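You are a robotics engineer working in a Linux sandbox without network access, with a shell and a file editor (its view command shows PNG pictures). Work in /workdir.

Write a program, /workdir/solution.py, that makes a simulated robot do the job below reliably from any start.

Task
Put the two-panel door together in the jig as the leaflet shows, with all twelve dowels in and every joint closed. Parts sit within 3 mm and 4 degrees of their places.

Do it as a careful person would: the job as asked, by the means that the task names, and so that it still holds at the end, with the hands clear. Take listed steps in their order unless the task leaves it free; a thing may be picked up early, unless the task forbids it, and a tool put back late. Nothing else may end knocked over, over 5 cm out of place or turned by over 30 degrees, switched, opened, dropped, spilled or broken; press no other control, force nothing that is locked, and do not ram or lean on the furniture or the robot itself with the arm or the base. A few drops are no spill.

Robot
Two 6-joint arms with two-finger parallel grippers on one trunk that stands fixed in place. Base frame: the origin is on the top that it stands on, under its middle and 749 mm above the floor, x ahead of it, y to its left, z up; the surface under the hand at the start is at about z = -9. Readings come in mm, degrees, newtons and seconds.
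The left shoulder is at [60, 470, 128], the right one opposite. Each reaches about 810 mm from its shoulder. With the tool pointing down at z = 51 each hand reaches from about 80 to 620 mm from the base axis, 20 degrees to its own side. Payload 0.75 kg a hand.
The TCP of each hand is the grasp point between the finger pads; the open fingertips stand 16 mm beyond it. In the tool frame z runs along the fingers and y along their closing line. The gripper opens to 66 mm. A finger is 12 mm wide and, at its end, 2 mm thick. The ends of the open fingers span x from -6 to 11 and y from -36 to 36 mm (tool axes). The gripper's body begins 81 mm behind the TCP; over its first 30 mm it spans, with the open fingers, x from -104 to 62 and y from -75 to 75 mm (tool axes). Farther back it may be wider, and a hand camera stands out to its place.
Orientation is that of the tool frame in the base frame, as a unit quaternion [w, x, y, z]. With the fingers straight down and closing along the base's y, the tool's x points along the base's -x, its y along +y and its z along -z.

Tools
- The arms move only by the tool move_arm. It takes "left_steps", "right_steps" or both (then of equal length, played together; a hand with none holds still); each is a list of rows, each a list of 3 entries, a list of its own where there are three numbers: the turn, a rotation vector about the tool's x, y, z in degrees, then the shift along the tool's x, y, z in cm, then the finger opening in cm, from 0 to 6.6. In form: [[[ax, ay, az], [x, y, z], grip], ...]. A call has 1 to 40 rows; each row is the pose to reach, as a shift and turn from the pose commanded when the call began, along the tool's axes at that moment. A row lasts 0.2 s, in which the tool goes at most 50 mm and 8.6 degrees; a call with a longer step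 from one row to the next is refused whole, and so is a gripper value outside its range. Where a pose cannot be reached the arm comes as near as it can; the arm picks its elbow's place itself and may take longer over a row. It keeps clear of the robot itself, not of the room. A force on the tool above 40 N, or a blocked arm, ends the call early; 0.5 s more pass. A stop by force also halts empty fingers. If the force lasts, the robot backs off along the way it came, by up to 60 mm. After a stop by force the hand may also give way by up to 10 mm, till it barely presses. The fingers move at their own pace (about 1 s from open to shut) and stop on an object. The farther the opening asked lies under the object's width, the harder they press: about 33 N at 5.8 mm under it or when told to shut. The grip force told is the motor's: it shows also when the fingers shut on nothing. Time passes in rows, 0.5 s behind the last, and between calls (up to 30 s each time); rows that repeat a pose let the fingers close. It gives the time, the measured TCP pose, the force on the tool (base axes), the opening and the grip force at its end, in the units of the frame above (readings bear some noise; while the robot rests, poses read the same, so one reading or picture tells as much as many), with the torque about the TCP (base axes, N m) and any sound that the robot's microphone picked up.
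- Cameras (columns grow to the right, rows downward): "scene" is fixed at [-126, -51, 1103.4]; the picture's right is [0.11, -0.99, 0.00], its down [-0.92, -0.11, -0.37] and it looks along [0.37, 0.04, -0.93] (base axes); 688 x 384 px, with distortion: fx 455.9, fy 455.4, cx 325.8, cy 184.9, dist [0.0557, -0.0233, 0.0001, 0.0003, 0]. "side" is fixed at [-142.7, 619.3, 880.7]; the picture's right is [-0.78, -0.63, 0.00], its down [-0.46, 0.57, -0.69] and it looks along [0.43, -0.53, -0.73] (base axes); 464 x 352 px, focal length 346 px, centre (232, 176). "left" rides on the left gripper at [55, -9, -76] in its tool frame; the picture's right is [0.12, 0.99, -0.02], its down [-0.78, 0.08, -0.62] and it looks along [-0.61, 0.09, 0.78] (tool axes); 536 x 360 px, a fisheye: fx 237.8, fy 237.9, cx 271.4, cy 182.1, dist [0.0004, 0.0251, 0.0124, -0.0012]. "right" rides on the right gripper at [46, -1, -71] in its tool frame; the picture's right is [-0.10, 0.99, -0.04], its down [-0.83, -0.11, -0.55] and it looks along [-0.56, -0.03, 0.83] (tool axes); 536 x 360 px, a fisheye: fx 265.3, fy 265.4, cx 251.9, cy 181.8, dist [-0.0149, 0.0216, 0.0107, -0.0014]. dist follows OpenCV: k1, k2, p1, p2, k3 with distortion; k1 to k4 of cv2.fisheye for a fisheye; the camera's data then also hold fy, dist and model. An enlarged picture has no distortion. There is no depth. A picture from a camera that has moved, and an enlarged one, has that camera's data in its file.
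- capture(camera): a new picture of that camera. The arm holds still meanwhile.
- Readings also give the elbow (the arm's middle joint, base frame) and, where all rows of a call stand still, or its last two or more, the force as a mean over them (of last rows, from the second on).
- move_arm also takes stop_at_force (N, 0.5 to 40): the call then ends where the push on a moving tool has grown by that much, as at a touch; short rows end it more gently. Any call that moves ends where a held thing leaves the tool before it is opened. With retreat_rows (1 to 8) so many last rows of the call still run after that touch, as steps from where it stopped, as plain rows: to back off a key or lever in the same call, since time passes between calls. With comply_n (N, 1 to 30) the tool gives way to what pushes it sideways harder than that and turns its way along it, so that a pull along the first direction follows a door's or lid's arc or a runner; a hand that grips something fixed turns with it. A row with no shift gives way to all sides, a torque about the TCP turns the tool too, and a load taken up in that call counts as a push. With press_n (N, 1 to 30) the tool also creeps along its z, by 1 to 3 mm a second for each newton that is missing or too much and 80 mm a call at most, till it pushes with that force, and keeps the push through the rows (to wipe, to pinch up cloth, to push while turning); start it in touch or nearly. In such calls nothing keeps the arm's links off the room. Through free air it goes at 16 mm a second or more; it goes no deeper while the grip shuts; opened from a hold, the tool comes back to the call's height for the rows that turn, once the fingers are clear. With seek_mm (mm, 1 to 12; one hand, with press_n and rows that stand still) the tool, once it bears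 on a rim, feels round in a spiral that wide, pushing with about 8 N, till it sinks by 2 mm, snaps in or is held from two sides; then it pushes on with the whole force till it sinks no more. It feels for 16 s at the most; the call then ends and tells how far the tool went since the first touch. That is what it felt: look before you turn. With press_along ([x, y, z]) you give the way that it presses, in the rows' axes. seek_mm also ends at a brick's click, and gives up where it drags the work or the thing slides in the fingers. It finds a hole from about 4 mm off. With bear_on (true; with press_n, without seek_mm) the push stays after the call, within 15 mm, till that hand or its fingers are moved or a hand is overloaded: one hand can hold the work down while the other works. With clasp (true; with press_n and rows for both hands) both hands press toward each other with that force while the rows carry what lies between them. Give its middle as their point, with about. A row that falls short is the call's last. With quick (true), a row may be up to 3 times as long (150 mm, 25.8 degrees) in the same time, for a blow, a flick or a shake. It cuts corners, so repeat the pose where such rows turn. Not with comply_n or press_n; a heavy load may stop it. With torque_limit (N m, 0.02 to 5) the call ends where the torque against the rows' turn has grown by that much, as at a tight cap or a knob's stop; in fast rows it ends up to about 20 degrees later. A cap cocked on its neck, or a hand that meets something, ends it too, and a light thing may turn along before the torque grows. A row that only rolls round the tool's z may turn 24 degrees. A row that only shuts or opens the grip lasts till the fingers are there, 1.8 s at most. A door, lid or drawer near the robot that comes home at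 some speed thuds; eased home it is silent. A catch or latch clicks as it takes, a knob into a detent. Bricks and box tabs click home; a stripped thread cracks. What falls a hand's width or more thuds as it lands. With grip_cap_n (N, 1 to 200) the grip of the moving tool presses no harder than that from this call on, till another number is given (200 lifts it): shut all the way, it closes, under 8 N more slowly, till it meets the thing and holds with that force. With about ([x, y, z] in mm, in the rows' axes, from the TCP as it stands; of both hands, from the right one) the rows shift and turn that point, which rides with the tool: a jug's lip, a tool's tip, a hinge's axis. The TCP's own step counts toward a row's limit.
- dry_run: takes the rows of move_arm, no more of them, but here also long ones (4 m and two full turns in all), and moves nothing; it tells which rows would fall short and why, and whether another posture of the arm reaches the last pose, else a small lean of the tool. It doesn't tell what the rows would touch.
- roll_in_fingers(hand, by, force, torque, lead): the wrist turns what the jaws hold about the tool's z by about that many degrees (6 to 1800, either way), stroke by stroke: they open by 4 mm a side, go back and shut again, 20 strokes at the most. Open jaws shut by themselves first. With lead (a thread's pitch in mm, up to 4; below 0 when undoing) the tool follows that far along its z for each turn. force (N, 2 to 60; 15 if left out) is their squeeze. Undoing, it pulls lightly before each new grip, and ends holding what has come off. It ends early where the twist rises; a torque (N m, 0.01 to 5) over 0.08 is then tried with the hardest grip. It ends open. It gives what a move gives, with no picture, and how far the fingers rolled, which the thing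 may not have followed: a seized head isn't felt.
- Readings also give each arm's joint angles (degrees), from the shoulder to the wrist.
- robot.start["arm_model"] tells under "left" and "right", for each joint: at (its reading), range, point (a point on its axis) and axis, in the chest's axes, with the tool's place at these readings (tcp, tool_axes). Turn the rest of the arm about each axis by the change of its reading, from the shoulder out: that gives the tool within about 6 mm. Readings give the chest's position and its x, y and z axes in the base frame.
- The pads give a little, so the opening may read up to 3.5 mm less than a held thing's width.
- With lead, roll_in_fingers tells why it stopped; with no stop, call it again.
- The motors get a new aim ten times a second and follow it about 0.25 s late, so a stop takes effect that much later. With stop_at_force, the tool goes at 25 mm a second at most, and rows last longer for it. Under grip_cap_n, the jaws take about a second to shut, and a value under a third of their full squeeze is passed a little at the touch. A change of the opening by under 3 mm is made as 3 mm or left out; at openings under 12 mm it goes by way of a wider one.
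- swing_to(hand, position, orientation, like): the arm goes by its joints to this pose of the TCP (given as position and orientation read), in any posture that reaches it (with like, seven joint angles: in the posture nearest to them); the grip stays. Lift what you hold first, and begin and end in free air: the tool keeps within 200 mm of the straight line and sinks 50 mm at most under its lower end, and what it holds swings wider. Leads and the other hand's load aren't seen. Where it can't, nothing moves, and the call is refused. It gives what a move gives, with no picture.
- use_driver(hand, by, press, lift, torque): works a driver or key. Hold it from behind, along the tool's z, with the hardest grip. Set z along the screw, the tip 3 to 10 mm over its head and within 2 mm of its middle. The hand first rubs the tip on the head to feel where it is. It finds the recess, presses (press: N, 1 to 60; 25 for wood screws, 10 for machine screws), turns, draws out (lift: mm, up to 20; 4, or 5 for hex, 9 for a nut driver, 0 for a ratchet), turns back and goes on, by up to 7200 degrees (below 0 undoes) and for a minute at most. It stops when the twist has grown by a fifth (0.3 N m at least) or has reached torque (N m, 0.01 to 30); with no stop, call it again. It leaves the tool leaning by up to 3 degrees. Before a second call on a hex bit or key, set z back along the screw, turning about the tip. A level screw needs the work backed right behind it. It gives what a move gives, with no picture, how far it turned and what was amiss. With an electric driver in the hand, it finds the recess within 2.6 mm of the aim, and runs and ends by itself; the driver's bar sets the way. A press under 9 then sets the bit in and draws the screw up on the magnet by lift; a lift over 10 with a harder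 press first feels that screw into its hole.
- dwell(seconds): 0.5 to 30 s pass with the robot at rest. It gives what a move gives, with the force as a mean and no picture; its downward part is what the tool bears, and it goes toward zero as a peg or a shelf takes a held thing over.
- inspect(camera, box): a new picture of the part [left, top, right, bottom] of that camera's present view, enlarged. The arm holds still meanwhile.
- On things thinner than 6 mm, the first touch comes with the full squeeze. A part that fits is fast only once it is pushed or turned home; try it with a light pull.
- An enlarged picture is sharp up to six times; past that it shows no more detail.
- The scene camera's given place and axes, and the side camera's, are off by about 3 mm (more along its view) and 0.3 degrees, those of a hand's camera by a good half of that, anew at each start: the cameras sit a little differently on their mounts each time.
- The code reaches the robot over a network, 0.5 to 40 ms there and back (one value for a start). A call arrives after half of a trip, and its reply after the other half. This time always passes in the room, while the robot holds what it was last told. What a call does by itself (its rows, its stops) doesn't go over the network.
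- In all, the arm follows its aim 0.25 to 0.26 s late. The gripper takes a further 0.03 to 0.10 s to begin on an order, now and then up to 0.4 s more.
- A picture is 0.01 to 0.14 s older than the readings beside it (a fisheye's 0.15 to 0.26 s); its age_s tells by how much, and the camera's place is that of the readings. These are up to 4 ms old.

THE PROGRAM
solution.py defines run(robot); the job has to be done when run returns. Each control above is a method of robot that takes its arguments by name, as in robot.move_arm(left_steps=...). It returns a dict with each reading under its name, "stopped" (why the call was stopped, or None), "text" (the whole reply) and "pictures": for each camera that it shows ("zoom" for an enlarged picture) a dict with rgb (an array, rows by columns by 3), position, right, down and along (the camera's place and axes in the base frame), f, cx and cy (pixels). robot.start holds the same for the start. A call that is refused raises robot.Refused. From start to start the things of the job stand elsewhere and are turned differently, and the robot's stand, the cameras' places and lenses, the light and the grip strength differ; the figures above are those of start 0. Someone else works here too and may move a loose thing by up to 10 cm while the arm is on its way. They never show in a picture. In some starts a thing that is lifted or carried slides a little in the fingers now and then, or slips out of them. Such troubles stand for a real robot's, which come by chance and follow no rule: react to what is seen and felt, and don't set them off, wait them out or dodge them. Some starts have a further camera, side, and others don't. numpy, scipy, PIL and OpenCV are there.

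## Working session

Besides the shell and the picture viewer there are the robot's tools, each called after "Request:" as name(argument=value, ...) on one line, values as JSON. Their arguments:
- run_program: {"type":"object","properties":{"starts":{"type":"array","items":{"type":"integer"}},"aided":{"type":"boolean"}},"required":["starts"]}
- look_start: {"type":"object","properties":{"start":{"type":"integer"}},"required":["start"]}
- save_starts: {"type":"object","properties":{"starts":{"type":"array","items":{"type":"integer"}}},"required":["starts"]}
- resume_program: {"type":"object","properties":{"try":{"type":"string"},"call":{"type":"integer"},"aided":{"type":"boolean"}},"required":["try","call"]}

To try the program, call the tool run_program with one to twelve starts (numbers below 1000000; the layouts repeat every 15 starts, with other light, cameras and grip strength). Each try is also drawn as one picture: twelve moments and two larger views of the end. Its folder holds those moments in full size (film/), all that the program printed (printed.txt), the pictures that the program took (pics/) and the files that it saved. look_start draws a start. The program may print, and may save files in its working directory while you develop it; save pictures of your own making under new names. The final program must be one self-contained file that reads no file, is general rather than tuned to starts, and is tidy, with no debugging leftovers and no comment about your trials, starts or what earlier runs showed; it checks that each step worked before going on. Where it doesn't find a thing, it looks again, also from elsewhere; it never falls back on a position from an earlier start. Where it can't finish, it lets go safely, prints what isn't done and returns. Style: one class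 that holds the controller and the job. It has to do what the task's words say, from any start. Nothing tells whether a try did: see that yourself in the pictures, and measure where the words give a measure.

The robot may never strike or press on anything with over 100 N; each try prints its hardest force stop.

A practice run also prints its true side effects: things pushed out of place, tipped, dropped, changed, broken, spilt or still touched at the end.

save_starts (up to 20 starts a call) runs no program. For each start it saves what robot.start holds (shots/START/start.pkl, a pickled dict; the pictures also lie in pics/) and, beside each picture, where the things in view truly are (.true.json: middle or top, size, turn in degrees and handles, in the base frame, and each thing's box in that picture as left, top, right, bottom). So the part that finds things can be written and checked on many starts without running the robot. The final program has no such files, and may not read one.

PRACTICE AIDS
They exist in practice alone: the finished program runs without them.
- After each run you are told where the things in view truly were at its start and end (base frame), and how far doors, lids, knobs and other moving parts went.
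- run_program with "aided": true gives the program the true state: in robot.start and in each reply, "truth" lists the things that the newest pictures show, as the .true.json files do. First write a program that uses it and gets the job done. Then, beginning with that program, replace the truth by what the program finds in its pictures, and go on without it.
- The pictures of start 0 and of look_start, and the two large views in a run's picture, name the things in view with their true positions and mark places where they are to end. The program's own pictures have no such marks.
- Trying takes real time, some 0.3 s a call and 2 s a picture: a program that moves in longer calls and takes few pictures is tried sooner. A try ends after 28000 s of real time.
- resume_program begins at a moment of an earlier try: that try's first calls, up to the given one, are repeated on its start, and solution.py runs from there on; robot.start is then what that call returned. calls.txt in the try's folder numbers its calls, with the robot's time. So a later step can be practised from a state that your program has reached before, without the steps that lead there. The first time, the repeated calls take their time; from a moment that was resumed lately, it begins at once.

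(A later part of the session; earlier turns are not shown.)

```bash
cd /workdir && cat src/h_work.py
```

```text
    # ------------------------------------------------------------ fine moves

    def joints(arm, tool):
        q = joints_for(arm, tool, 7 * DEG)
        if q is None:
            raise RuntimeError(f"the {arm.name} hand cannot reach its aim")
        return q

    def glide(self, arm, tool, step=12):
        """Moves the tool along a straight line."""
        twist = twist_between(arm.tool.T, tool)
        shares = np.linspace(0, 1, int(np.linalg.norm(twist[:3]) / 10) + 2)[1:]
        self.follow(arm, [arm.q] + [self.joints(arm, twisted(arm.tool.T, twist * share)) for share in shares], step)

    def nudge(self, arm, tool, points, tolerance):
        """Corrects the resting arm till these points of the tool's frame are within the tolerance of their aim."""
        goal = self.joints(arm, tool)
        for attempt in range(12):
            error = (apply(arm.tool.T, points) - apply(tool, points)) * [1, 1, 0.5]
            if np.linalg.norm(error, axis=-1).max() < tolerance * (1 + 0.1 * attempt):
                return
            arm.bias = np.clip(arm.bias + 0.3 * (goal - arm.q), -0.6 * DEG, 0.6 * DEG)
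            self.play(arm, self.aims(arm, [goal]))

    def stir(self, arm, tool, heights, radius, push=0.0):
        """Takes the tool through these heights over a pose while it circles. Gives where its work ends up from there."""
        rows = [shift(*rz(1.1 * row) @ EX * radius + height * EZ) @ tool for row, height in enumerate(heights[:-1])]
        rows.append(shift(z=heights[-1]) @ tool)
        arm.overloaded = self.play(arm, self.aims(arm, [self.joints(arm, row) for row in rows], push))
        point = arm.held.T[:3, 3] if arm.held else FINGERTIP
        self.note("stir", arm, apply(arm.tool.T, point) - apply(tool, point), push)
        return apply(arm.tool.T, point) - apply(tool, point)

    def drive(self, arm, tool, most, enough=0.5, way=-1):
        """Moves the tool down (or up) to a pose with as much force as it takes. Gives the way that is left."""
        left, force, steer = (tool[2, 3] - arm.tool.T[2, 3]) * way, 2.0, np.zeros(3)
        while left > enough and force <= most:
            heights = way * (min(left + 1, 4) * np.array([0.5, 1]) - left)
            offset = self.stir(arm, shift(*steer) @ tool, heights, 0, -way * force) + steer
            before, left = left, -way * offset[2]
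            if arm.overloaded:
                break
            force += 5 * (before - left < 1.5)
            steer = np.clip(steer - 0.4 * offset * [1, 1, 0], -2.5, 2.5)
        return left

    def set_grip(self, arm, gap):
        if gap != arm.grip:
            arm.grip = gap
            self.play(arm, [arm.aim] * 2)

    # ------------------------------------------------------------ measuring

    def around(self, middle, half):
        return middle + (np.array(list(itertools.product((-1, 1), repeat=3))) * half) @ self.jig.T[:3, :3].T

    def measure(self, views, free, reaches, only=None):
        """Fits parts to the views, and with them the door's lean and the small errors that the arms have just here."""
        tools = [view.chain[0] for view in views] + [arm.tool for arm in self.arms if arm.held]
        free = list({id(tool): (tool, spread(0.7, 0.12)) for tool in tools}.values()) + free
        if any(part.placed for part in self.parts):
            free.append((self.door, spread([0.6, 0.2, 0.1], [0.3, 0.02, 0.04])))
        fit([self.staged(view) for view in views], free, reaches, only)
        for arm in self.arms:
            arm.base = arm.tool.T @ inv(links(arm, arm.q).tool) @ arm.base

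    def settle(self, views, part, doubt, twists, others=()):
        """Fits a part from where it is thought to be and from the best of many twists. Gives how well it then agrees."""
        self.measure(views, list(others), (14, 8, 4, 2), [other for other in self.parts if other is not part])
        start, trials = part.T, []
        for handicap, candidates in ((0, twists[:1]), (0.04, twists)):
            part.T = start
            search(views, part, candidates, 4, [part])
            fit(views, [(part, doubt)], (12, 6, 3), [part])
            trials.append((agreement(views, part) - handicap, part.T))
        part.T = max(trials, key=lambda trial: trial[0])[1]
        self.measure(views, [(part, doubt)] + list(others), (4, 2))
        self.note("settled", views, part, start, trials)
        return agreement(views, part)

    def settle_in_hand(self, views, part, others=()):
        """Fits a held part, which may have slid between the pads or pivoted about them."""
        to_part = carried(inv(part.T) @ shift(*PAD))
        step, angle = (0.5, 1.5 * DEG) if part.kind == "dowel" else (1.0, 0.4 * DEG)
        twists = twist_grid(spread([9 * step, 0, 9 * step], [0, 12, 0]), step, angle)
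        return self.settle(views, part, to_part * spread([2, 0.4, 2], [1, 3, 1]), twists @ to_part.T, others)

    def own_view(self, arm, part):
        if part.kind == "dowel":
            return self.look(arm, self.around(self.where(part)[:3, 3] - 8 * EZ, [20, 20, 28]), 110)
        return self.look_ahead(arm)

    def watch(self, arm, points, before, extra):
        """Looks at points with the free hand, across the earlier lines of sight."""
        middle, ways = points.mean(axis=0), []
        sights = [unit(chained(view.chain)[:3, 3] - middle) for view in before]
        for bearing, rise in itertools.product(range(0, 360, 15), (12, 25, 40)):
            way = rz(bearing * DEG) @ ry(-rise * DEG) @ EX
            alike = max([0.0] + [abs(way @ sight) for sight in sights])
            ways.append((way, ((rise - 22) / 30) ** 2 + 3 * alike ** 4 + 1.5 * (way @ self.jig.T[:3, 0]) ** 8))
        q = self.viewpoint(arm, points, ways, (150, 220, 300, 400), extra)
        if q is None:
            return []
        self.set_grip(arm, WIDE_OPEN)
        self.travel(arm, q)
        return [self.look(arm, points, 90)]

    # ------------------------------------------------------------ taking and passing parts

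    def close_on(self, arm, part, grasp):
        """Shuts the fingers that stand round a part and counts it as held."""
        frame = self.where(part)
        self.nudge(arm, frame @ grasp.T, PAD, 0.7 if part.kind == "dowel" else 1.2)
        self.set_grip(arm, 0.0)
        if not max(grasp.width - 4, 1.5) < arm.gap < grasp.width + 2:
            raise RuntimeError(f"the {part.kind} is not in the fingers")
        self.adopt(arm, part, self.where(part))
        arm.width = grasp.width

    def adopt(self, arm, part, frame):
        """Counts a part as held; the pads have centred and squared it."""
        in_hand = inv(arm.tool.T) @ frame
        across = in_hand[1, :3] * [1, 1, 0] if part.kind == "dowel" else np.round(in_hand[1, :3])
        in_hand = pose(turn(np.cross(in_hand[:3, :3] @ unit(across), EY))) @ in_hand
        in_hand[1, 3] = 0
        if part.holder:
            part.holder.held = None
        part.T, part.holder, arm.held = in_hand, arm, part

    def pick(self, arm, part, grasp):
        self.set_grip(arm, opened(grasp.width))
        self.travel(arm, self.joints(arm, shift(z=STANDOFF) @ part.T @ grasp.T))
        twists = twist_grid(resting_spread(part.T, 5, 0, 0, 0), 0.5, 1)
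        if self.settle([self.own_view(arm, part)], part, resting_spread(part.T, 2, 0.7, 1.5, 1), twists) < 0.45:
            raise RuntimeError(f"the {part.kind} is not where it was")
        self.glide(arm, shift(z=16) @ part.T @ grasp.T)
        self.glide(arm, part.T @ grasp.T, 6)
        self.close_on(arm, part, grasp)
        start = arm.tool.T
        if part.kind == "dowel":
            self.glide(arm, shift(z=8) @ start, 4)
            if arm.tool.T[2, 3] < start[2, 3] + 4 and self.drive(arm, shift(z=16) @ start, 27, way=1) > 3:
                raise RuntimeError("the dowel does not come out")
        self.glide(arm, shift(z=STANDOFF) @ start, 8)

    def hand_over(self, part, take, frame):
        giver, taker = part.holder, self.other(part.holder)
        self.travel(giver, self.joints(giver, frame @ inv(part.T)))
        self.set_grip(taker, opened(take.width))
        self.travel(taker, self.joints(taker, self.where(part) @ take.T @ shift(z=-STANDOFF)))
        if self.settle_in_hand([self.own_view(arm, part) for arm in self.arms], part) < 0.45:
            raise RuntimeError(f"the {part.kind} has shifted in the fingers")
        self.glide(taker, self.where(part) @ take.T @ shift(z=-30))
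        self.glide(taker, self.where(part) @ take.T, 8)
        self.close_on(taker, part, take)
        self.set_grip(giver, opened(giver.width))
        self.glide(giver, giver.tool.T @ shift(z=-STANDOFF))

    # ------------------------------------------------------------ fitting parts

    def mates(self, seat):
        """The filled seats that a seat's part will touch, but for the bottom stile."""
        return [other for other in self.steps[1:] if other.part and other is not seat
                and (np.abs(other.T - seat.T)[:3, 3] < (HALVES[seat.kind] + HALVES[other.kind]) * self.scale + 1).all()]

    def play_round(self, seat):
        """How far the parts round a seat may lean and shift in their joints, for a fit."""
        near = {id(other): other for mate in self.mates(seat) for other in [mate] + self.mates(mate) if other is not seat}
        spreads = dict(dowel=spread([0.15, 0.15, 0.3], [1.5, 1.5, 0]), panel=spread([0.8, 0.8, 0.3], [0.5, 0.3, 0.2]))
        return [(other.part, spreads.get(other.kind, spread([0.4, 0.8, 0.2], [0.5, 0.2, 0.7]))
                 + spread([0.5, 1.2, 0], 0) * (other.T[2, 3] > 150), other.T) for other in near.values()]

    def mouth(self, seat, height):
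        """A seat's pose for a part that is still this high: it follows the tops of its mates as they lean."""
        level = seat.T[2, 3] - HALVES[seat.kind][2] * self.scale + seat.depth
        mates = [mate for mate in self.mates(seat) if mate.kind == "dowel" or seat.kind != "stile"]
        if not mates:
            return seat.T
        spots = np.array([((seat if seat.kind == "dowel" else mate).T[0, 3], 0, level) for mate in mates])
        moves = np.array([apply(mate.part.T @ inv(mate.T), spot) for mate, spot in zip(mates, spots)]) - spots
        moves *= np.clip(height / seat.depth, 0, 1) if seat.T[2, 3] < 150 else 1
        levers = spots[:, 0] - seat.T[0, 3]
        yaw = levers @ moves[:, 1] / (levers @ levers + 100)
        return pose(rz(yaw) @ seat.T[:3, :3], seat.T[:3, 3] + moves.mean(axis=0))

    def over(self, seat, part, height):
        """The tool's pose when it holds its part at this height over a seat."""
        return shift(z=height) @ self.door.T @ self.mouth(seat, height) @ inv(part.T)

    def joint_spots(self, seat, height):
        """What to look at to see a part's foot, at this height over its seat, and what it goes onto."""
        half = HALVES[seat.kind] * self.scale
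        foot = seat.T[:3, 3] + EZ * (height - half[2])
        if seat.kind == "stile":
            return [self.around(apply(self.door.T, foot + EX * x * half[0]), [40, 10, 30]) for x in (0.9, 0, -0.9)
                    if x or foot[2] > 100]
        return [self.around(apply(self.door.T, foot), [half[0] + 15, 10, 25])] * 2

    def feel_in(self, arm, rim, radius):
        """Feels for the way in with a held part, from the tool pose at which it meets its mate."""
        half = HALVES[arm.held.kind] * self.scale
        feet = apply(arm.held.T, [(side * half[0], 0, -half[2] * np.sign((rim @ arm.held.T)[2, 2])) for side in (-1, 1)])
        self.glide(arm, shift(z=2.5) @ rim, 5)
        self.nudge(arm, shift(z=2.5) @ rim, feet, 0.7)
        height = self.stir(arm, rim, np.r_[np.linspace(1, -2.5, 11), -3.5, -4.5], radius)[2]
        for push in (1, 3, 6):
            if -3 < height < -0.3:
                height = self.stir(arm, rim, np.full(7, -5.0), 1.0, push)[2]
        return height <= -3

    def put(self, part, seat):
        """Lines a held part up over its seat, starts it into its joint and lets go."""
        arm, helper = part.holder, self.other(part.holder)
        grasp = Rec(T=inv(part.T), width=arm.width, cost=0)
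        part.T = part.T @ inv(self.set_down(arm, part.kind, grasp, seat, self.obstacles(arm, alone=True))[1])
        self.travel(arm, self.joints(arm, self.over(seat, part, seat.depth + HOVER)))
        path = arm_bodies(arm, self.joints(arm, self.over(seat, part, 0)), arm.gap)
        for attempt in range(4):
            views = [self.own_view(arm, part)]
            for spot in self.joint_spots(seat, seat.depth + 8):
                views += self.watch(helper, spot, views[-1:], path)
            if self.settle_in_hand(views, part, self.play_round(seat)) < 0.45:
                raise RuntimeError(f"the {part.kind} has shifted in the fingers")
            if any(self.feel_in(arm, self.over(seat, part, seat.depth), radius + 0.3 * attempt) for radius in (0.5, 0.9)):
                break
            self.glide(arm, self.over(seat, part, seat.depth + 8), 5)
        else:
            raise RuntimeError(f"the {part.kind} does not go in")
        if part.kind == "dowel":
            self.nudge(arm, self.over(seat, part, seat.depth - 4.3), PAD, 0.7)
            self.stir(arm, self.over(seat, part, seat.depth), [-5, -6, -7], 0)
        else:
            if part.kind == "panel":
                self.glide(arm, self.over(seat, part, 8), 6)
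            self.drive(arm, self.over(seat, part, 0), 7, 1.0)
            self.play(arm, self.aims(arm, [arm.q]))
        part.T, part.holder, arm.held = inv(self.door.T) @ self.where(part), None, None
        part.placed, seat.part = True, part
        self.set_grip(arm, opened(arm.width))
        self.glide(arm, shift(z=25) @ arm.tool.T if part.kind == "dowel" else arm.tool.T @ shift(z=-STANDOFF))

    def tamping_pose(self, arms, point, skip):
        """The arm and tool pose that best set the shut fingertips on a point from above."""
        options = []
        for arm in arms:
            boxes = self.obstacles(arm, skip=skip, alone=not self.other(arm).held)
            for tilt in np.array([0, 10, -10, 20, -20, 30, -30, 40, -40]) * DEG:
                tip = FINGERTIP - EX * 4.5 * np.sign(tilt)
                tools = [pose(rz(yaw) @ DOWN @ ry(tilt), point) @ shift(*-tip) for yaw in np.arange(12) * np.pi / 6]
                cost, index = self.cheapest(arm, tools, 0, 25, boxes)
                options.append((cost + 2 * abs(tilt) + np.linalg.norm(arm.tool.T[:3, 3] - point) / 1500, arm, tools[index], tip))
        cost, arm, tool, tip = min(options, key=lambda option: option[0])
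        if cost == np.inf:
            raise RuntimeError("no hand can press there")
        return arm, tool, tip

    def tamp(self, seat, spot):
        """Presses on a spot of a placed part with shut fingers. Gives how high that spot then still stands."""
        point, goal = apply(self.where(seat.part), spot), apply(self.door.T @ self.mouth(seat, 0), spot)
        arm, tool, tip = self.tamping_pose(self.arms, point, [seat.part])
        self.set_grip(arm, 0.0)
        self.travel(arm, self.joints(arm, shift(z=20) @ tool))
        self.measure([self.own_view(arm, seat.part)], [], (14, 8, 4, 2))
        self.glide(arm, shift(z=3) @ tool, 6)
        self.nudge(arm, shift(z=3) @ tool, tip, 0.8)
        self.stir(arm, tool, [1, -1, -2], 0)
        left = self.drive(arm, shift(*goal - point - EZ) @ tool, 32, 1.3) - 1
        self.glide(arm, shift(z=25) @ arm.tool.T)
        seat.part.T = shift(z=max(left, 0)) @ self.mouth(seat, 0)
        return left

    def standing(self, seat):
        """Looks at a placed part from two sides. Gives the spot on its top that stands highest over its place, and how high."""
        part = seat.part
        arm = min(self.arms, key=lambda arm: np.linalg.norm(arm.tool.T[:3, 3] - self.where(part)[:3, 3]))
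        views = [self.own_view(arm, part)]
        spots = [self.corners([part], 15)] * 2 if part.kind != "stile" else self.joint_spots(seat, 25 * (seat is self.steps[0]))
        for spot in spots:
            views += self.watch(self.other(arm), spot, views[-1:], [])
        to_part = carried(inv(part.T) @ shift(*part.T[:3, 3] - 12 * EZ))
        if part.kind == "dowel":
            twists = twist_grid(spread([0, 0, 8], [8, 8, 0]), 0.5, 1.3 * DEG) @ to_part.T
            fits = self.settle(views, part, spread([0.5, 0.5, 2], [3, 3, 0]), twists, self.play_round(seat))
        else:
            twists = twist_grid(spread([2, 3, 10], 0), 0.5, 1) @ to_part.T
            fits = self.settle(views, part, spread([1, 1, 2], 1), twists, self.play_round(seat))
        half = HALVES[part.kind] * self.scale
        spots = np.array([(x * half[0], 0, half[2] * seat.T[2, 2]) for x in ((-0.8, 0.8) if part.kind == "stile" else (0,))])
        errors = apply(part.T, spots) - apply(seat.T, spots)
        self.note("standing", errors)
        if fits < 0.45 or np.abs(errors[:, :2]).max() > 12:
            raise RuntimeError(f"the {part.kind} does not stand in its place")
        return spots[errors[:, 2].argmax()], errors[:, 2].max()

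    def press_home(self, seat):
        for _ in range(5):
            spot, height = self.standing(seat)
            if height < 1.0:
                seat.done = True
                return
            self.tamp(seat, spot)
        raise RuntimeError(f"the {seat.kind} does not go home")

    def advance(self, seat):
        """Makes the next move toward filling a seat."""
        if seat.part:
            return self.press_home(seat)
        part = self.left.held or self.right.held or self.loose(seat.kind)[-1 if seat.kind == "dowel" else 0]
        plan = self.plan(part, seat)
        if not part.holder:
            return self.pick(plan.start.arm, part, plan.start.grasp)
        return self.hand_over(part, plan.take, plan.frame) if plan.take else self.put(part, seat)
```

```bash
cd /workdir && cat src/f_job.py
```

```text
# ---------------------------------------------------------------- the job

# Joint angles of the right arm in degrees; the left arm takes their mirror image.
PARKED = (8, -45, 90, 0, 100, 0)
STOCKTAKING = [(84, 0, 121, -40, 54, 120), (56, 42, 49, 6, 106, 144), (50, -16, 114, 41, 51, 69),
               (56, 47, 42, 22, 80, 46), (85, -6, 125, -67, 44, -61), (80, 21, 86, -41, 87, -78),
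               (48, 35, 68, 38, 63, -124)]
STANDOFF = 45.0
HOVER = 14.0


class DoorBuilder:
    """Drives both arms, keeps track of the parts and builds the door. A step that fails raises RuntimeError."""

    def __init__(self, robot):
        self.robot = robot
        self.rng = np.random.default_rng(1)
        self.arms = [make_arm(name, robot.start) for name in ("left", "right")]
        self.left, self.right = self.arms
        self.overhead = {key: value for key, value in robot.start["pictures"]["scene"].items() if key != "rgb"}
        self.overhead["size"] = np.array(robot.start["pictures"]["scene"]["rgb"].shape[1::-1])
        self.scene = node(camera_pose(self.overhead))
        self.scale, self.shapes = 1.0, kit_shapes(1.0)
        self.table, self.parts, self.room, self.steps = -5.0, [], [], []
        self.jig = self.tray = self.door = None
        self.read(robot.start)
        self.furnish(0.0, [(plain_shape((150, 170, 100)), shift(430, -370, 95))])

    # ------------------------------------------------------------ what is where

    def other(self, arm):
        return self.right if arm is self.left else self.left

    def add(self, kind, frame):
        self.parts.append(Rec(kind=kind, T=np.array(frame), holder=None, placed=False))
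        return self.parts[-1]

    def loose(self, *kinds):
        return [part for part in self.parts if part.kind in kinds and not part.placed]

    def chain_of(self, part, tools=None):
        """A part's pose is given in the hand that holds it, in the door once it is placed, else in the base frame."""
        if part.holder:
            return [tools[part.holder.name] if tools else part.holder.tool, part]
        return [self.door, part] if part.placed else [part]

    def where(self, part):
        return chained(self.chain_of(part))

    def furnish(self, yaw, extras):
        """Lists what the arms must keep off: table, camera pole, their own feet and the wall beside the right foot."""
        wall = pose(rz(yaw), self.right.shoulder) @ shift(0, -102 - 100 * abs(np.sin(yaw)) - 200, 0)
        self.room = [(plain_shape((900, 900, 50)), shift(300, 0, self.table - 50)),
                     (plain_shape((30, 30, 900)), shift()), (plain_shape((50, 50, 40)), shift()),
                     (plain_shape((130, 130, 100)), shift(0, 0, 820)),
                     (plain_shape((900, 200, 900)), wall), (plain_shape((900, 200, 900)), shift(300, 860, 0)),
                     (plain_shape((200, 900, 900)), shift(890, 0, 0))] + extras
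        for arm in self.arms:
            self.room += [(plain_shape((150, 102, 14)), shift(*arm.shoulder * [0, 1, 0] + [12, 0, 6])),
                          (plain_shape((72, 72, 80)), shift(*arm.shoulder * [1, 1, 0] + [0, 0, 70]))]

    def obstacles(self, arm, skip=(), extra=(), alone=False):
        """The boxes that an arm must keep off; with alone, those of the other arm and its load are left out."""
        bodies = [(self.shapes[part.kind], self.where(part)) for part in self.parts
                  if part.holder is not arm and not (alone and part.holder) and not any(part is s for s in skip)]
        if not alone:
            bodies += arm_bodies(self.other(arm), self.other(arm).q, self.other(arm).gap)
        return boxed(self.room + bodies + list(extra))

    def load_points(self, part, in_hand):
        return apply(in_hand, skin(self.shapes[part.kind].solids[0], 18))

    # ------------------------------------------------------------ moving

    def read(self, reply):
        for arm in self.arms:
            arm.read = read_joints(arm, reply)
            arm.gap = reply[arm.name + "_finger_gap"]
            arm.force = np.array(reply.get(arm.name + "_mean force", reply[arm.name + "_ft_force"]))
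        self.apply_offsets()

    def apply_offsets(self):
        for arm in self.arms:
            arm.q = arm.read + arm.offsets
            tool = links(arm, arm.q).tool
            if arm.tool is None or np.abs(twist_between(arm.tool.T, tool) / spread(0.12, 0.07)).max() > 1:
                arm.tool = node(tool)

    def anchor(self, arm, rise=0.0):
        """Gives the arm a pose in base coordinates, so that the pose which later rows build on is known."""
        chain = links(arm, arm.read)
        arm.aim = joints_for(arm, shift(z=rise) @ chain.tool, 0.3)
        arm.aim = (arm.read if arm.aim is None else arm.aim) - sag(chain)
        tool = links(arm, arm.aim).tool
        like = np.insert(arm.aim * arm.signs / DEG, 2, 0).tolist()
        self.read(self.robot.swing_to(hand=arm.name, position=tool[:3, 3].tolist(), like=like,
                                      orientation=np.roll(Rotation.from_matrix(tool[:3, :3]).as_quat(), 1).tolist()))

    def aims(self, arm, path, push=0.0):
        """What to ask of the soft joints so that they follow a path against weight and friction, and push down."""
        out, before = [], arm.q
        point, weight = (arm.held.T[:3, 3], WEIGHTS[arm.held.kind]) if arm.held else (FINGERTIP, 0.0)
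        for q, after in zip(path, list(path[1:]) + [path[-1]]):
            chain = links(arm, q)
            droop = sag(chain) + jacobian(chain, apply(chain.tool, point))[2] * (push - weight) / STIFFNESS
            arm.heading = np.clip(arm.heading + (q - before) / (0.06 * DEG), -1, 1)
            out.append(q - arm.offsets - droop + arm.bias + arm.heading * DEAD_BAND + EXTRA_LAG * (after - q) / 0.2)
            before = q
        return out

    def play(self, arm, aims, **options):
        """Sends joint aims as rows. Gives the reason if the robot stopped them early."""
        rows = [arm.aim]
        for aim in aims:
            step = twist_between(links(arm, rows[-1]).tool, links(arm, aim).tool) / spread(42, 7.8)
            rows += list(np.linspace(rows[-1], aim, int(np.linalg.norm(step.reshape(2, 3), axis=1).max()) + 2)[1:])
        for first in range(1, len(rows), 40):
            batch = rows[first:first + 40]
            twists = [twist_between(links(arm, arm.aim).tool, links(arm, aim).tool) for aim in batch]
            steps = [[(twist[3:] / DEG).tolist(), (twist[:3] / 10).tolist(), arm.grip / 10] for twist in twists]
            reply = self.robot.move_arm(**{arm.name + "_steps": steps}, **options)
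            self.read(reply)
            arm.aim = arm.read if reply["stopped"] else batch[-1]
            if reply["stopped"]:
                return reply["stopped"]
        return None

    def follow(self, arm, path, step):
        rows = paced(arm, path, step)
        stopped = self.play(arm, self.aims(arm, rows + rows[-1:]))
        if stopped:
            raise RuntimeError(f"the {arm.name} arm was stopped: {stopped}")

    def route(self, arm, goal, alone=False):
        boxes = self.obstacles(arm, alone=alone)
        load = self.load_points(arm.held, arm.held.T) if arm.held else None
        for wanted in (22, 10):
            path = find_path(arm.q, goal, lambda q: clearance(arm, q, arm.gap, boxes, load), self.rng, wanted)
            if path:
                return path
        raise RuntimeError(f"the {arm.name} arm has no free way")

    def travel(self, arm, goal):
        """Takes an arm to these joint angles round all that is known; the other arm gives way if it must."""
        if reach_of(arm.q, goal) < 4:
            return
        partner, arm.base, arm.bias = self.other(arm), arm.footing, np.zeros(6)
        self.apply_offsets()
        load = self.load_points(arm.held, arm.held.T) if arm.held else None
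        if not partner.held and clearance(arm, goal, arm.gap, boxed(arm_bodies(partner, partner.q, partner.gap)), load) < 10:
            self.park(partner)
        self.follow(arm, self.route(arm, goal), 28 if arm.held else 36)

    @staticmethod
    def mirrored(arm, degrees):
        return np.array(degrees) * DEG * arm.signs

    def park(self, arm):
        goal = self.mirrored(arm, PARKED)
        if reach_of(arm.q, goal) > 30:
            self.follow(arm, self.route(arm, goal), 36)

    # ------------------------------------------------------------ looking

    def zoom(self, camera, lens, pixels, least):
        middle = (pixels.min(axis=0) + pixels.max(axis=0)) / 2
        half = np.maximum(pixels.max(axis=0) - middle, least / 2)
        middle = np.clip(middle, 10, lens["size"] - 10)
        box = np.r_[np.maximum(middle - half, 0), np.minimum(middle + half, lens["size"])]
        return self.robot.inspect(camera=camera, box=[int(edge) for edge in box])["pictures"]["zoom"]

    def staged(self, view):
        view.things = [(self.shapes[part.kind], self.chain_of(part, view.tools)) for part in self.parts]
        return view

    def view_of(self, picture, chain, owner=None):
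        screens = []
        for arm in self.arms:
            hand = hand_of(arm, arm.gap)
            screens.append((hand.fingers if arm is owner else hand, [arm.tool]))
            screens += [(shape, [node(frame)]) for shape, frame in arm_bodies(arm, arm.q, arm.gap)[:2]]
        view = make_view(picture, chain, [], screens)
        view.arm, view.tools = owner, {arm.name: arm.tool for arm in self.arms}
        return self.staged(view)

    def overview(self, points):
        """An enlarged picture of these points from the scene camera."""
        local = apply(inv(self.scene.T), points)
        pixels = local[:, :2] / local[:, 2:] * self.overhead["f"] + [self.overhead["cx"], self.overhead["cy"]]
        return self.view_of(self.zoom("scene", self.overhead, pixels, 64), [self.scene])

    def look(self, arm, points, least=150):
        """An enlarged picture of these points from a hand's camera."""
        local = apply(inv(arm.tool.T @ arm.camera), points)
        angles = np.arctan2(np.linalg.norm(local[:, :2], axis=1), local[:, 2])[:, None]
        pixels = unit(local[:, :2]) * angles * arm.lens["f"] + [arm.lens["cx"], arm.lens["cy"]]
        picture = self.zoom(arm.name, arm.lens, pixels, least)
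        lens = inv(links(arm.nominal, arm.read).tool) @ camera_pose(picture)
        mount = twisted(inv(arm.tool.T) @ links(arm, arm.q).tool, arm.mount)
        view = self.view_of(picture, [arm.tool, node(mount @ lens)], arm)
        view.read, view.lens = arm.read, lens
        return view

    def look_ahead(self, arm):
        ahead = [(x, y, 100) for x in (-5, -110) for y in (-95, 95)]
        return self.look(arm, apply(arm.tool.T, arm.camera[:3, 3] + ahead))

    def viewpoint(self, arm, points, ways, ranges, extra=(), hiding=()):
        """The best joint angles from which a free hand sees the points, or None.

        ways lists (direction toward the camera, cost); the hand keeps off the extra bodies and looks past hiding.
        """
        middle, options = points.mean(axis=0), []
        for (way, cost), (rank, distance) in itertools.product(ways, enumerate(ranges)):
            level = unit(np.cross(way, EZ))
            for roll in np.arange(8) * np.pi / 4:
                axes = np.c_[np.cross(level, -way), level, -way] @ rz(roll) @ ry(13 * DEG)
                q = joints_for(arm, pose(axes, middle + way * distance - axes @ arm.camera[:3, 3]))
                if q is not None:
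                    options.append((cost + 0.4 * rank + strain(q) + reach_of(arm.q, q) / 1500, q))
        boxes = self.obstacles(arm, extra=extra)
        partner = self.other(arm)
        bodies = [(self.shapes[part.kind], self.where(part)) for part in self.parts] + list(hiding)
        bodies = [(shape, [node(frame)]) for shape, frame in bodies + arm_bodies(partner, partner.q, partner.gap)]
        best = (np.inf, None)
        for cost, q in sorted(options, key=lambda option: option[0]):
            if cost > best[0]:
                break
            if clearance(arm, q, arm.gap, boxes) > 16:
                cost += 3 * blocked(apply(links(arm, q).tool, arm.camera[:3, 3]), points, bodies).mean()
                best = min(best, (cost, q), key=lambda option: option[0])
        return best[1]

    def visit(self, arm, points, bearing, rise, ranges, extra=(), least=150):
        """Looks at points with a free hand from about this bearing and height angle (degrees)."""
        ways = [(rz((bearing + a) * DEG) @ ry(-np.clip(rise + b, -5, 85) * DEG) @ EX, (a / 40) ** 2 + (b / 25) ** 2)
                for a in range(-45, 46, 15) for b in (-12, 0, 12, 24)]
        q = self.viewpoint(arm, points, ways, ranges, extra)
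        if q is None:
            return []
        self.travel(arm, q)
        return [self.look(arm, points, least)]

    def corners(self, parts, grow=0.0):
        points = np.concatenate([apply(self.where(part), self.shapes[part.kind].solids[0].corners) for part in parts])
        return points + unit(points - points.mean(axis=0)) * grow

    # ------------------------------------------------------------ taking stock

    def area(self, x_from, x_to, y_from, y_to, height=0.0):
        return np.array(list(itertools.product((x_from, x_to), (y_from, y_to), (self.table, self.table + height))))

    def resize(self, scale, views):
        self.scale, self.shapes = scale, kit_shapes(scale)
        for view in views:
            self.staged(view)

    def find_kit(self):
        """Finds jig, parts and leaflet in pictures of the scene camera."""
        wide = self.overview(self.area(110, 640, -500, 560))
        searches = [("jig", 6, (425, 66), (220, 400, -110, 110), np.arange(76, 105, 1.5), 1, 0),
                    ("stock", 15, (180, 64), (130, 400, -480, -220), np.arange(75, 106, 3), 1, 0),
                    ("plank", 14, (384, 40), (80, 520, -170, 170), np.arange(60, 121, 1.5), 2, 1),
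                    ("slat", 19, (173, 40), (180, 450, 150, 560), np.arange(-36, 37, 3), 3, 1)]
        self.parts = []
        for kind, height, size, region, yaws, count, pale in searches:
            slabs = find_slabs(wide, self.table + height, size, region, yaws * DEG, count, pale)
            if len(slabs) < count:
                raise RuntimeError("not all of the kit can be seen")
            for _, x, y, yaw in slabs:
                lying = rz(yaw + (kind == "slat") * np.pi / 2) @ rx(np.pi / 2)
                self.add(kind, pose(lying, (x, y, self.table + height - 5.5)) if pale else pose(rz(yaw), (x, y, self.table)))
        self.jig, self.tray = self.parts[:2]
        views = [self.overview(self.corners(self.loose(*kinds), 20)) for kinds in (("jig", "plank"), ("slat",))]
        views.append(self.overview(self.area(self.tray.T[0, 3] - 50, 540, *self.tray.T[1, 3] + [-120, 120], 190)))
        trials, guesses = [], [part.T for part in self.parts]
        for scale in np.arange(0.9, 1.07, 0.01):
            self.resize(scale, views)
            for part, guess in zip(self.parts, guesses):
                part.T = guess
                search(views, part, twist_grid(resting_spread(guess, 8, 0, 0, 2), 2.0, 1 * DEG), 2)
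            result = fit(views, [(part, resting_spread(part.T, 3, 0, 0, 1)) for part in self.parts], (3, 2))
            trials.append((support(result.traces)[0], scale, [part.T for part in self.parts]))
        _, scale, frames = max(trials, key=lambda trial: trial[0])
        for part, frame in zip(self.parts, frames):
            part.T = frame
        self.resize(scale, views)
        self.find_panels(views[2])
        leaflet = find_leaflet(wide, self.table)
        if leaflet is None:
            raise RuntimeError("the leaflet cannot be seen")
        foot, yaw, width = leaflet
        self.leaflet = (plain_shape((100, max(width, 450) / 2 + 15, 170)), pose(rz(yaw) @ ry(18 * DEG), foot) @ shift(85, 0, 150))
        self.furnish(np.arctan2(-self.jig.T[0, 0], self.jig.T[1, 0]), [self.leaflet])
        return views

    def find_panels(self, view):
        axes = self.jig.T[:3, :3]
        guess = pose(axes, (self.tray.T[0, 3] + 165, self.tray.T[1, 3], self.table + 100 * self.scale))
        rack = self.add("rack", guess @ shift(z=-100 * self.scale))
        best = (-1.0, None, None)
        for spacing, lean in itertools.product(range(56, 73, 4), (-2 * DEG, 2 * DEG)):
            pair = [node(pose(rx(lean), (0, side * spacing / 2, 100 * self.scale))) for side in (-1, 1)]
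            view.things = [(self.shapes["panel"], [rack, link]) for link in pair]
            rack.T = guess @ shift(z=-100 * self.scale)
            search([view], rack, twist_grid(spread([60, 75, 0], 0), 3.0, 1), 3)
            search([view], rack, twist_grid(spread([8, 8, 0], 0), 1.0, 1), 2)
            result = fit([view], [(link, spread([2, 3, 1], [2, 0.2, 0.5])) for link in pair], (4, 3, 2))
            best = max(best, (support(result.traces)[0], rack.T, pair), key=lambda trial: trial[0])
        rack.T = best[1]
        for link in best[2]:
            self.add("panel", rack.T @ link.T)
        self.staged(view)

    def take_stock(self):
        """Finds the kit, then looks at it with both hands to learn how far their joint readings are off."""
        for arm in self.arms:
            self.anchor(arm, 30)
        for arm in self.arms:
            self.park(arm)
        overviews = self.find_kit()
        views = []
        for arm in self.arms:
            for degrees in STOCKTAKING:
                q = self.mirrored(arm, degrees)
                if clearance(arm, q, arm.gap, self.obstacles(arm)) > 20:
                    self.travel(arm, q)
                    views.append(self.look_ahead(arm))
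            self.park(arm)
        for view in views:
            link = node(np.eye(4))
            view.chain.append(link)
            search([view], link, twist_grid(spread(0, [10, 10, 8]), 1, np.array([0.85, 0.85, 2]) * DEG), 4)
            search([view], link, twist_grid(spread(10, [3, 3, 1.5]), [10, 10, 5], np.array([0.75, 0.75, 1.5]) * DEG), 2.5)
            view.support = support(fit([view], [(link, spread(20, 5))], (5, 3, 2)).traces)[0]
            view.chain[0].T = chained(view.chain) @ inv(view.chain[1].T)
            view.chain.pop()
        self.calibrate(views, overviews, (6, 4, 3), [view for view in views if view.support > 0.55])
        self.calibrate(views, overviews, (6, 4, 3, 2))
        slats = self.corners(self.loose("slat"), 10)
        views += self.visit(self.left, slats, 100, 45, (230, 280))
        views += self.visit(self.left, slats, -100, 45, (230, 280))
        views += self.visit(self.right, self.corners([self.tray], 20), 120, 55, (220, 270))
        views += self.visit(self.right, self.corners(self.loose("panel"), 15), 120, 40, (300, 350))
        for reaches in ((8, 5, 3, 2), (3, 2)):
            self.calibrate(views, overviews, reaches)
        self.table = self.jig.T[2, 3]
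        self.furnish(np.arctan2(-self.jig.T[0, 0], self.jig.T[1, 0]), [self.leaflet])
        self.sort_out(views + overviews)
        self.door = node(self.jig.T @ shift(z=JIG_FLOOR * self.scale))
        return views, overviews

    def sort_out(self, views):
        """Tells by their grooves which way round stiles and rails lie and which rail is the twin; lists the dowels."""
        def grooves(part):
            found = [groove_evidence(views, part, self.shapes[part.kind], side) for side in (-1, 1)]
            return [np.clip(mark - 0.2, -0.2, 0.2) * min(weight / 60, 1) for mark, weight in found]

        twin = max(self.loose("slat"), key=lambda part: min(grooves(part)))
        for part in self.loose("plank", "slat"):
            back, front = part.evidence = grooves(part)
            part.T = part.T @ pose(ry(np.pi * (back > front)))
            part.kind = "stile" if part.kind == "plank" else "twin" if part is twin else "rail"
        self.tray.kind = "tray"
        for seat in dowel_seats(self.scale):
            self.add("dowel", self.tray.T @ shift(*seat))

    def calibrate(self, views, overviews, reaches, trusted=None):
        """Fits joint offsets, camera mounts, the kit's size and all its places to the pictures at once."""
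        sizes = np.r_[np.array([0.7, 0.7, 0.7, 2.5, 2.5, 2.5]) * DEG, spread(1.7, 0.17), spread(1.7, 0.35)]
        chains = [links(view.arm, view.read + view.arm.offsets) for view in views]
        free = [(view.chain[0], spread(0.25, 0.06), chain.tool) for view, chain in zip(views, chains)]
        free.append((self.scene, spread([4, 4, 8], 0.35), camera_pose(self.overhead)))
        for part in self.parts:
            if part.kind in ("jig", "stock", "rack"):
                free.append((part, resting_spread(part.T, 12, 8, 0.01, 2), levelled(part.T)))
            else:
                free.append((part, resting_spread(part.T, 12, 8, 2, 2)))
        shared = np.zeros((len(free), 6, 37))
        for rows, view, chain in zip(shared, views, chains):
            rates = np.kron(np.eye(2), chain.tool[:3, :3].T) @ jacobian(chain, chain.tool[:3, 3])
            first = 18 * (view.arm is self.right)
            rows[:, first:first + 18] = np.c_[rates, np.eye(6), carried(inv(chain.tool) @ view.arm.base)] * sizes
        for rows, view in zip(shared, views + overviews[:1]):
            rows[:3, 36] = -0.015 * view.chain[0].T[:3, :3].T @ chained(view.chain)[:3, 3]
        result = fit((trusted or views) + overviews, free, reaches, shared=shared.reshape(-1, 37))
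        for arm, errors in zip(self.arms, result.sources[:36].reshape(2, 18) * sizes):
            arm.offsets, arm.mount = arm.offsets + errors[:6], arm.mount + errors[6:12]
            arm.base = arm.footing = twisted(arm.base, errors[12:])
        growth = 1 + 0.015 * result.sources[36]
        for link in self.parts + [self.scene]:
            link.T = pose(link.T[:3, :3], link.T[:3, 3] * growth)
        for view in views:
            view.chain[0].T = links(view.arm, view.read + view.arm.offsets).tool
            view.chain[1].T = twisted(np.eye(4), view.arm.mount) @ view.lens
        self.resize(self.scale * growth, views + overviews)
        self.apply_offsets()
        return result
```

```bash
cd /workdir && cat src/g_plan.py src/e_grasps.py dev/tail_common.py dev/tail_job.py dev/ed.py dev/lib.py dev/m.py
```

```text
    # ------------------------------------------------------------ choosing grasps

    def grasps(self, arm, kind):
        half = HALVES[kind] * self.scale
        boxes, out = boxed([(plain_shape(half), np.eye(4))]), []
        for grasp in grasp_fan(kind, half, self.scale):
            hand = hand_of(arm, grasp.width)
            if distances(apply(grasp.T, hand.points[hand.pads > 0]), boxes).min() > 9:
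                out.append(grasp)
        return out

    @staticmethod
    def cheapest(arm, tools, gap, rise, boxes):
        """Of these tool poses, the cost and index of the one that is best come down to from rise above."""
        options = []
        for index, tool in enumerate(tools):
            ends = [joints_for(arm, shift(z=height) @ tool) for height in (0, rise)]
            if ends[0] is not None and ends[1] is not None and reach_of(*ends) < 100 + 3 * rise:
                options.append((max(strain(q) for q in ends) + 0.02 * (ends[0][3:] ** 2).sum(), index, ends))
        best = (np.inf, 0)
        for cost, index, (low, high) in sorted(options, key=lambda option: option[0]):
            room = np.inf
            for share in (0, 0.3, 1):
                if room > 1 and cost < best[0]:
                    room = min(room, clearance(arm, low + (high - low) * share, gap, boxes))
            if 1 < room < np.inf:
                best = min(best, (cost + 2 / room, index))
        return best

    def set_down(self, arm, kind, grasp, seat, boxes):
        """The cost of setting a part into its seat with this grasp, and the symmetry to use."""
        tools = [self.door.T @ seat.T @ twin @ grasp.T for twin in SYMMETRIES[kind]]
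        cost, index = self.cheapest(arm, tools, opened(grasp.width), seat.depth + HOVER, boxes)
        return cost + 2 * grasp.cost, SYMMETRIES[kind][index]

    def meeting(self, part, holds):
        """The cost and pose of the best place to pass a part between two (arm, grasp) holds."""
        holds = sorted(holds, key=lambda hold: hold[0].name)
        options = []
        for frame in meeting_poses(*[grasp.T for _, grasp in holds]):
            angles = [joints_for(arm, frame @ grasp.T @ shift(z=-back)) for arm, grasp in holds for back in (0, STANDOFF)]
            if all(q is not None for q in angles) and max(reach_of(*angles[:2]), reach_of(*angles[2:])) < 200:
                wrists = sum(0.02 * (q[3:] ** 2).sum() for q in angles[::2])
                pivoting = sum((np.cross(grasp.T[:3, 3] + 10 * grasp.T[:3, 2], frame[2, :3]) @ grasp.T[:3, 1]
                                * WEIGHTS[part.kind] / 60) ** 2 for _, grasp in holds)
                options.append((sum(strain(q) for q in angles) / 2 + wrists + pivoting + frame[2, 3] / 1000, frame, angles))
        boxes = self.obstacles(holds[0][0], skip=[part], alone=True)
        for cost, frame, angles in sorted(options, key=lambda option: option[0])[:25]:
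            if all(clearance(arm, q, opened(grasp.width), boxes, self.load_points(part, inv(grasp.T))) > 18
                   for (arm, grasp), q in zip(holds, angles[::2])):
                return cost, frame
        return np.inf, None

    def relays(self, part, starts, goals):
        """Ways to pass a part from a start hold to a goal hold of the other arm, the cheap ones first."""
        pairs = [(start.cost + goal.cost, start, goal) for start in starts for goal in goals if start.arm is not goal.arm]
        for cost, start, goal in sorted(pairs, key=lambda pair: pair[0])[:3000]:
            takes = [Rec(T=twin @ goal.grasp.T, width=goal.grasp.width) for twin in SYMMETRIES[part.kind]]
            takes = [take for take in takes if take.T[:3, 2] @ start.grasp.T[:3, 2] < 0.6]
            for take in sorted(takes, key=lambda take: take.T[:3, 2] @ start.grasp.T[:3, 2]
                               + 0.3 * abs(take.T[:3, 1] @ start.grasp.T[:3, 1]))[:4]:
                room = hands_apart(start.arm, start.grasp, goal.arm, take)
                if room > (2 if part.kind == "dowel" else 10):
                    effort, frame = self.meeting(part, [(start.arm, start.grasp), (goal.arm, take)])
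                    if frame is not None:
                        yield Rec(cost=cost + effort + 2 + 5 / (room + 5), start=start, take=take, frame=frame)

    def plan(self, part, seat):
        """The next move that brings a part nearer to its seat: a hold to start from and, maybe, a hand-over."""
        starts, goals, spares, plans = [], [], [], []
        for arm in self.arms:
            boxes = self.obstacles(arm, skip=[part], alone=True)
            for grasp in self.grasps(arm, part.kind):
                spares.append(Rec(arm=arm, grasp=grasp, cost=grasp.cost + 10))
                goals.append(Rec(arm=arm, grasp=grasp, cost=self.set_down(arm, part.kind, grasp, seat, boxes)[0]))
                if not part.holder:
                    tools = [part.T @ twin @ grasp.T for twin in SYMMETRIES[part.kind]]
                    tools = [tool for tool in tools if tool[2, 2] < -0.4]
                    cost, index = self.cheapest(arm, tools, opened(grasp.width), STANDOFF, boxes)
                    if cost < np.inf:
                        hold = Rec(T=inv(part.T) @ tools[index], width=grasp.width)
                        starts.append(Rec(arm=arm, grasp=hold, cost=cost + grasp.cost))
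                        plans.append(Rec(cost=starts[-1].cost + goals[-1].cost, start=starts[-1], take=None))
            if part.holder is arm:
                starts.append(Rec(arm=arm, grasp=Rec(T=inv(part.T), width=arm.width, cost=0), cost=0))
                plans.append(Rec(cost=self.set_down(arm, part.kind, starts[0].grasp, seat, boxes)[0], start=starts[0], take=None))
        goals = [goal for goal in goals if goal.cost < np.inf]
        plans = [plan for plan in plans if plan.cost < np.inf]
        if not plans or min(plan.cost for plan in plans) > 3:
            plans += itertools.islice(self.relays(part, starts, goals), 6)
        if not plans and goals:
            plans += itertools.islice(self.relays(part, starts, spares), 6)
        if not plans:
            raise RuntimeError(f"no grasp gets the {part.kind} to its place")
        return min(plans, key=lambda plan: plan.cost)

    def seats(self):
        """The leaflet's steps. Each seat has a pose in the door and the depth to which its part goes in."""
        outer, rail, pin = np.mean(HOLES[1:]), 2 * STILE[2] + RAIL[2], DOWEL[2]
        holes = (HOLES[0], -HOLES[0], HOLES[2], HOLES[1], -HOLES[1], -HOLES[2])
        steps = [("stile", 0, STILE[2], JIG_TOP - JIG_FLOOR, None)]
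        steps += [("dowel", x, rail - RAIL[2], pin, None) for x in holes]
        steps += [("twin", 0, rail, pin, None), ("rail", -outer, rail, pin, None), ("rail", outer, rail, pin, rz(np.pi))]
        steps += [("panel", x, rail - RAIL[2] - GROOVE_DEPTH + PANEL[2], 2 * RAIL[2] + GROOVE_DEPTH, None)
                  for x in (outer / 2, -outer / 2)]
        steps += [("dowel", x, rail + RAIL[2] + pin - RAIL_HOLE, RAIL_HOLE, None) for x in holes]
        steps += [("stile", 0, 2 * rail - STILE[2], 2 * pin - RAIL_HOLE, rx(np.pi))]
        return [Rec(kind=kind, T=pose(rotation, np.array([x, 0, z]) * self.scale), depth=depth * self.scale,
                    part=None, done=False)
                for kind, x, z, depth, rotation in steps]
# ---------------------------------------------------------------- ways to hold the parts

HALF_TURNS = [pose(turn(axis * np.pi)) for axis in (0 * EX, EX, EY, EZ)]
SYMMETRIES = dict(stile=HALF_TURNS[::3], rail=HALF_TURNS[:2], twin=HALF_TURNS, panel=HALF_TURNS,
                  dowel=[flip @ pose(rz(k * np.pi / 6)) for flip in HALF_TURNS[:2] for k in range(12)])

# Closing axis, axis of the face that the fingers come over, places along it, most tilt, depth, cost.
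RAIL_FANS = [(0, 1, (0, 30, 55, 75), 60, 11.3, 0.3), (1, 2, (0,), 60, 26, 0.0), (1, 2, (0,), 30, 45, 0.0),
             (1, 0, (0, 40), 15, 24, 0.3)]
FANS = dict(stile=[(2, 1, (0, 30, 60, 90), 30, 11.3, 0.3), (1, 2, (0, 30, 60), 30, 25, 0.0)],
            rail=RAIL_FANS, twin=RAIL_FANS,
            panel=[(1, 2, (0, 25), 60, depth, 0.0) for depth in (26, 42, 58)] + [(1, 0, (0, 40), 30, 45, 0.3)],
            dowel=[(1, 2, (0,), 45, 13.5, 0.0), (1, 0, (10,), 0, 5.6, 1.0)])


def grasp_fan(kind, half, k):
    """Poses of the tool in a part's frame, one of each set that the part's symmetry makes alike."""
    found = {}
    for closing, facing, places, most, depth, cost in FANS[kind]:
        along = np.eye(3)[3 - closing - facing]
        for flip, side, way, place, tilt in itertools.product(*[(1, -1)] * 3, places, np.arange(-most, most + 1, 15) * DEG):
            across, outward = np.eye(3)[closing] * flip, np.eye(3)[facing] * side
            axes = np.c_[np.cross(outward, across), across, -outward] @ ry(tilt)
            tip = outward * (half[facing] - depth * k + 5.5 * abs(np.sin(tilt))) + along * way * place * k
            pad = tip + along * (along @ axes[:, 2]) * 4
            tool = pose(axes, pad - axes @ FINGERTIP)
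            key = min(tuple(((twin @ tool).ravel() + 0.00123).round(1)) for twin in SYMMETRIES[kind])
            price = cost + 0.7 * tilt ** 2 + pad @ pad * (WEIGHTS[kind] / 60) ** 2
            found.setdefault(key, Rec(T=tool, width=2 * half[closing], cost=price))
    return list(found.values())


def opened(width):
    """How far the fingers stand open before and after they hold something this wide."""
    return min(width * 1.1 + 11, WIDE_OPEN)


def hands_apart(arm, grasp, partner, other_grasp):
    """The room between two hands that hold the same part, also as either of them draws back."""
    hands = [(hand_of(a, opened(g.width)), g.T) for a, g in ((arm, grasp), (partner, other_grasp))]
    least = np.inf
    for (hand, frame), obstacle in (hands, hands[::-1]):
        boxes = boxed([obstacle])
        for back in (0, 30):
            least = min(least, (distances(apply(frame @ shift(z=-back), hand.points), boxes) - 2 * hand.pads).min())
            if least < 0:
                return least
    return least


def meeting_poses(left_tool, right_tool):
    """Poses of a part between the arms at which each wrist is on its own side; the tools are in the part's frame."""
    wrists = [apply(tool, -HAND * EZ) for tool in (left_tool, right_tool)]
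    middle = (left_tool[:3, 3] + right_tool[:3, 3]) / 2
    across = unit(wrists[0] - wrists[1])
    ahead = unit(np.cross(across, wrists[0] - middle + 5 * left_tool[:3, 0]))
    back = inv(pose(np.c_[ahead, across, np.cross(ahead, across)], middle))
    return [pose(ry(swing), (x, 0, z)) @ back for swing in np.arange(12) * np.pi / 6
            for x in (230, 300) for z in (220, 300, 380)]



# ---- development harness
import pickle, time, os, traceback, sys
np.set_printoptions(precision=2,suppress=True,linewidth=200)
def draw(view,k=1,traces=None):
    if traces is None:
        traces=traces_of([view],[],8)
        for t in traces: find_edges(t,3); match_edges(t,1.5)
    im=cv2.resize(view.image.clip(0,255).astype(np.uint8),None,fx=k,fy=k,interpolation=cv2.INTER_CUBIC)[...,::-1].copy()
    for t in traces:
        if t.view is view:
            for p,g,w in zip(t.pixels,t.gap,t.weight):
                cv2.circle(im,tuple((((p+.5)*k-.5)*16).round().astype(int)),16,(0,255,0) if abs(g)<1.3 and w>.05 else (0,0,255),-1,cv2.LINE_AA,4)
    return im
def eul(T): return np.r_[T[:3,3],Rotation.from_matrix(T[:3,:3]).as_euler('ZYX',degrees=True)]
def tw(t): return t/spread(1,1)
class Proxy:
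    def __init__(s,robot,n=0,keep=False): s.r=robot; s.n=n; s.start=robot.start; s.Refused=robot.Refused; s.log=[] if keep else None; s.t=0; s.truth=robot.start.get('truth')
    def __getattr__(s,name):
        f=getattr(s.r,name)
        def call(**kw):
            r=f(**kw); s.n+=1; s.t=r.get('t',s.t); s.truth=r.get('truth',s.truth); s.last=r
            if s.log is not None: s.log.append((name,kw,r))
            extra=[l for l in r['text'].split('\n') if any(w in l.lower() for w in('sound','heard','click','thud','short','stopp','microph'))]
            if extra: print('   #%d'%s.n,' | '.join(extra)[:260])
            return r
        return call
class Replay:
    Refused=ValueError
    def __init__(s,fn): d=pickle.load(open(fn,'rb')); s.start=d['start']; s.log=d['log']; s.i=0
    def __getattr__(s,name):
        def call(**kw):
            n,k,r=s.log[s.i]; s.i+=1; assert n==name,(n,name); return r
        return call
RESUME=None; UNTIL=99; FIX=lambda b:0; SKIP=()
def one(x): return ' '.join(str(x).replace('[','[ ').replace(']',' ]').split()).replace('[ ','[').replace(' ]',']').replace('-0. ','0 ').replace('. ',' ')
LOG=open('log.txt','w')
def log(*a,**k): print(*a,**k,file=LOG,flush=True)
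class Dev(DoorBuilder):
    def save(s):
        pickle.dump({k:v for k,v in s.__dict__.items() if k not in('robot','shapes')},open('ck_%d.pkl'%s.robot.n,'wb')); log('ck%d'%s.robot.n,end=' ')
    def note(s,tag,*a):
        n=s.robot.n
        if tag=='stir': log('%.0f/%.0f%s'%(a[2],a[0].force[2],one(a[1].round(1))),end=' ')
        elif tag=='standing': log('stands',one(a[0].round(1)),end=' ')
        elif tag=='settled':
            views,part,start,trials=a; f=sys._getframe(2)
            while f.f_code.co_name.startswith('settle'): f=f.f_back
            tag=f.f_code.co_name
            cv2.imwrite('%04d_%s.jpg'%(n,tag),np.hstack([cv2.resize(draw(v),(536,536)) for v in views]))
            log('\n#%d'%n,tag,'%.2f'%agreement(views,part),one(np.array([t[0] for t in trials])),'d',one(tw(twist_between(start,part.T)).round(1)),end=' ')
def run(robot):
    t0=time.time()
    if RESUME:
        b=Dev.__new__(Dev); b.__dict__.update(pickle.load(open('/workdir/runs/%s/ck_%d.pkl'%RESUME,'rb'))); b.robot=Proxy(robot,RESUME[1]); b.shapes=kit_shapes(b.scale); FIX(b)
    else: b=Dev(Proxy(robot))
    try:
        if not RESUME: b.take_stock(); b.steps=b.seats(); b.save()
        for i,seat in enumerate(b.steps[:UNTIL]):
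            if seat.done or i in SKIP: continue
            log('\n== %d %s t=%.0f'%(i,seat.kind,b.robot.t),end=' ')
            while not seat.done: b.advance(seat); b.save()
    except Exception: print(traceback.format_exc()[-300:]); log(traceback.format_exc())
    print('done %d real %.0f cpu %.0f'%(sum(s.done for s in b.steps),time.time()-t0,time.process_time()))
def sub(fn,*pairs):
    fn='/workdir/'+fn; s=open(fn).read()
    for a,b in zip(pairs[::2],pairs[1::2]):
        assert s.count(a)==1,(fn,s.count(a),a); s=s.replace(a,b)
    open(fn,'w').write(s)
def redef(fn,name,text):
    """replace the def called name by text"""
    import re
    fn='/workdir/'+fn; s=open(fn).read(); m=list(re.finditer(r'^( *)def %s\('%name,s,re.M)); assert len(m)==1,(name,len(m)); m=m[0]; n=len(m.group(1))
    e=re.compile(r'\n+(?= {0,%d}[^ \n])|\n*\Z'%n).search(s,m.end())
    open(fn,'w').write(s[:m.start()]+text.strip('\n')+s[e.start():])
import glob,pickle,time,sys,os
_src=''.join(open(_f).read() for _f in sorted(glob.glob('/workdir/src/[a-y]*.py'))+['/workdir/dev/tail_common.py'])
open('/tmp/all_%d.py'%os.getpid(),'w').write(_src); exec(compile(_src,'/tmp/all_%d.py'%os.getpid(),'exec'))
def load(fn):
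    b=DoorBuilder.__new__(DoorBuilder); b.__dict__.update(pickle.load(open(glob.glob('/workdir/runs/'+fn)[0],'rb'))); return b
import cv2,numpy as np,glob,sys
# m.py SIZE NCOL files: cuts the files into square tiles and lays them out in /tmp/m.jpg
S,N=int(sys.argv[1]),int(sys.argv[2]); t=[]
for f in sys.argv[3:]:
    im=cv2.imread(f); h,w=im.shape[:2]
    t+=[cv2.resize(im[:,i*h:(i+1)*h] if w%h==0 else im,(S,S),interpolation=cv2.INTER_AREA) for i in range(w//h if w%h==0 else 1)]
t+=[0*t[0]]*(-len(t)%N); cv2.imwrite('/tmp/m.jpg',np.vstack([np.hstack(t[i:i+N]) for i in range(0,len(t),N)]))
```

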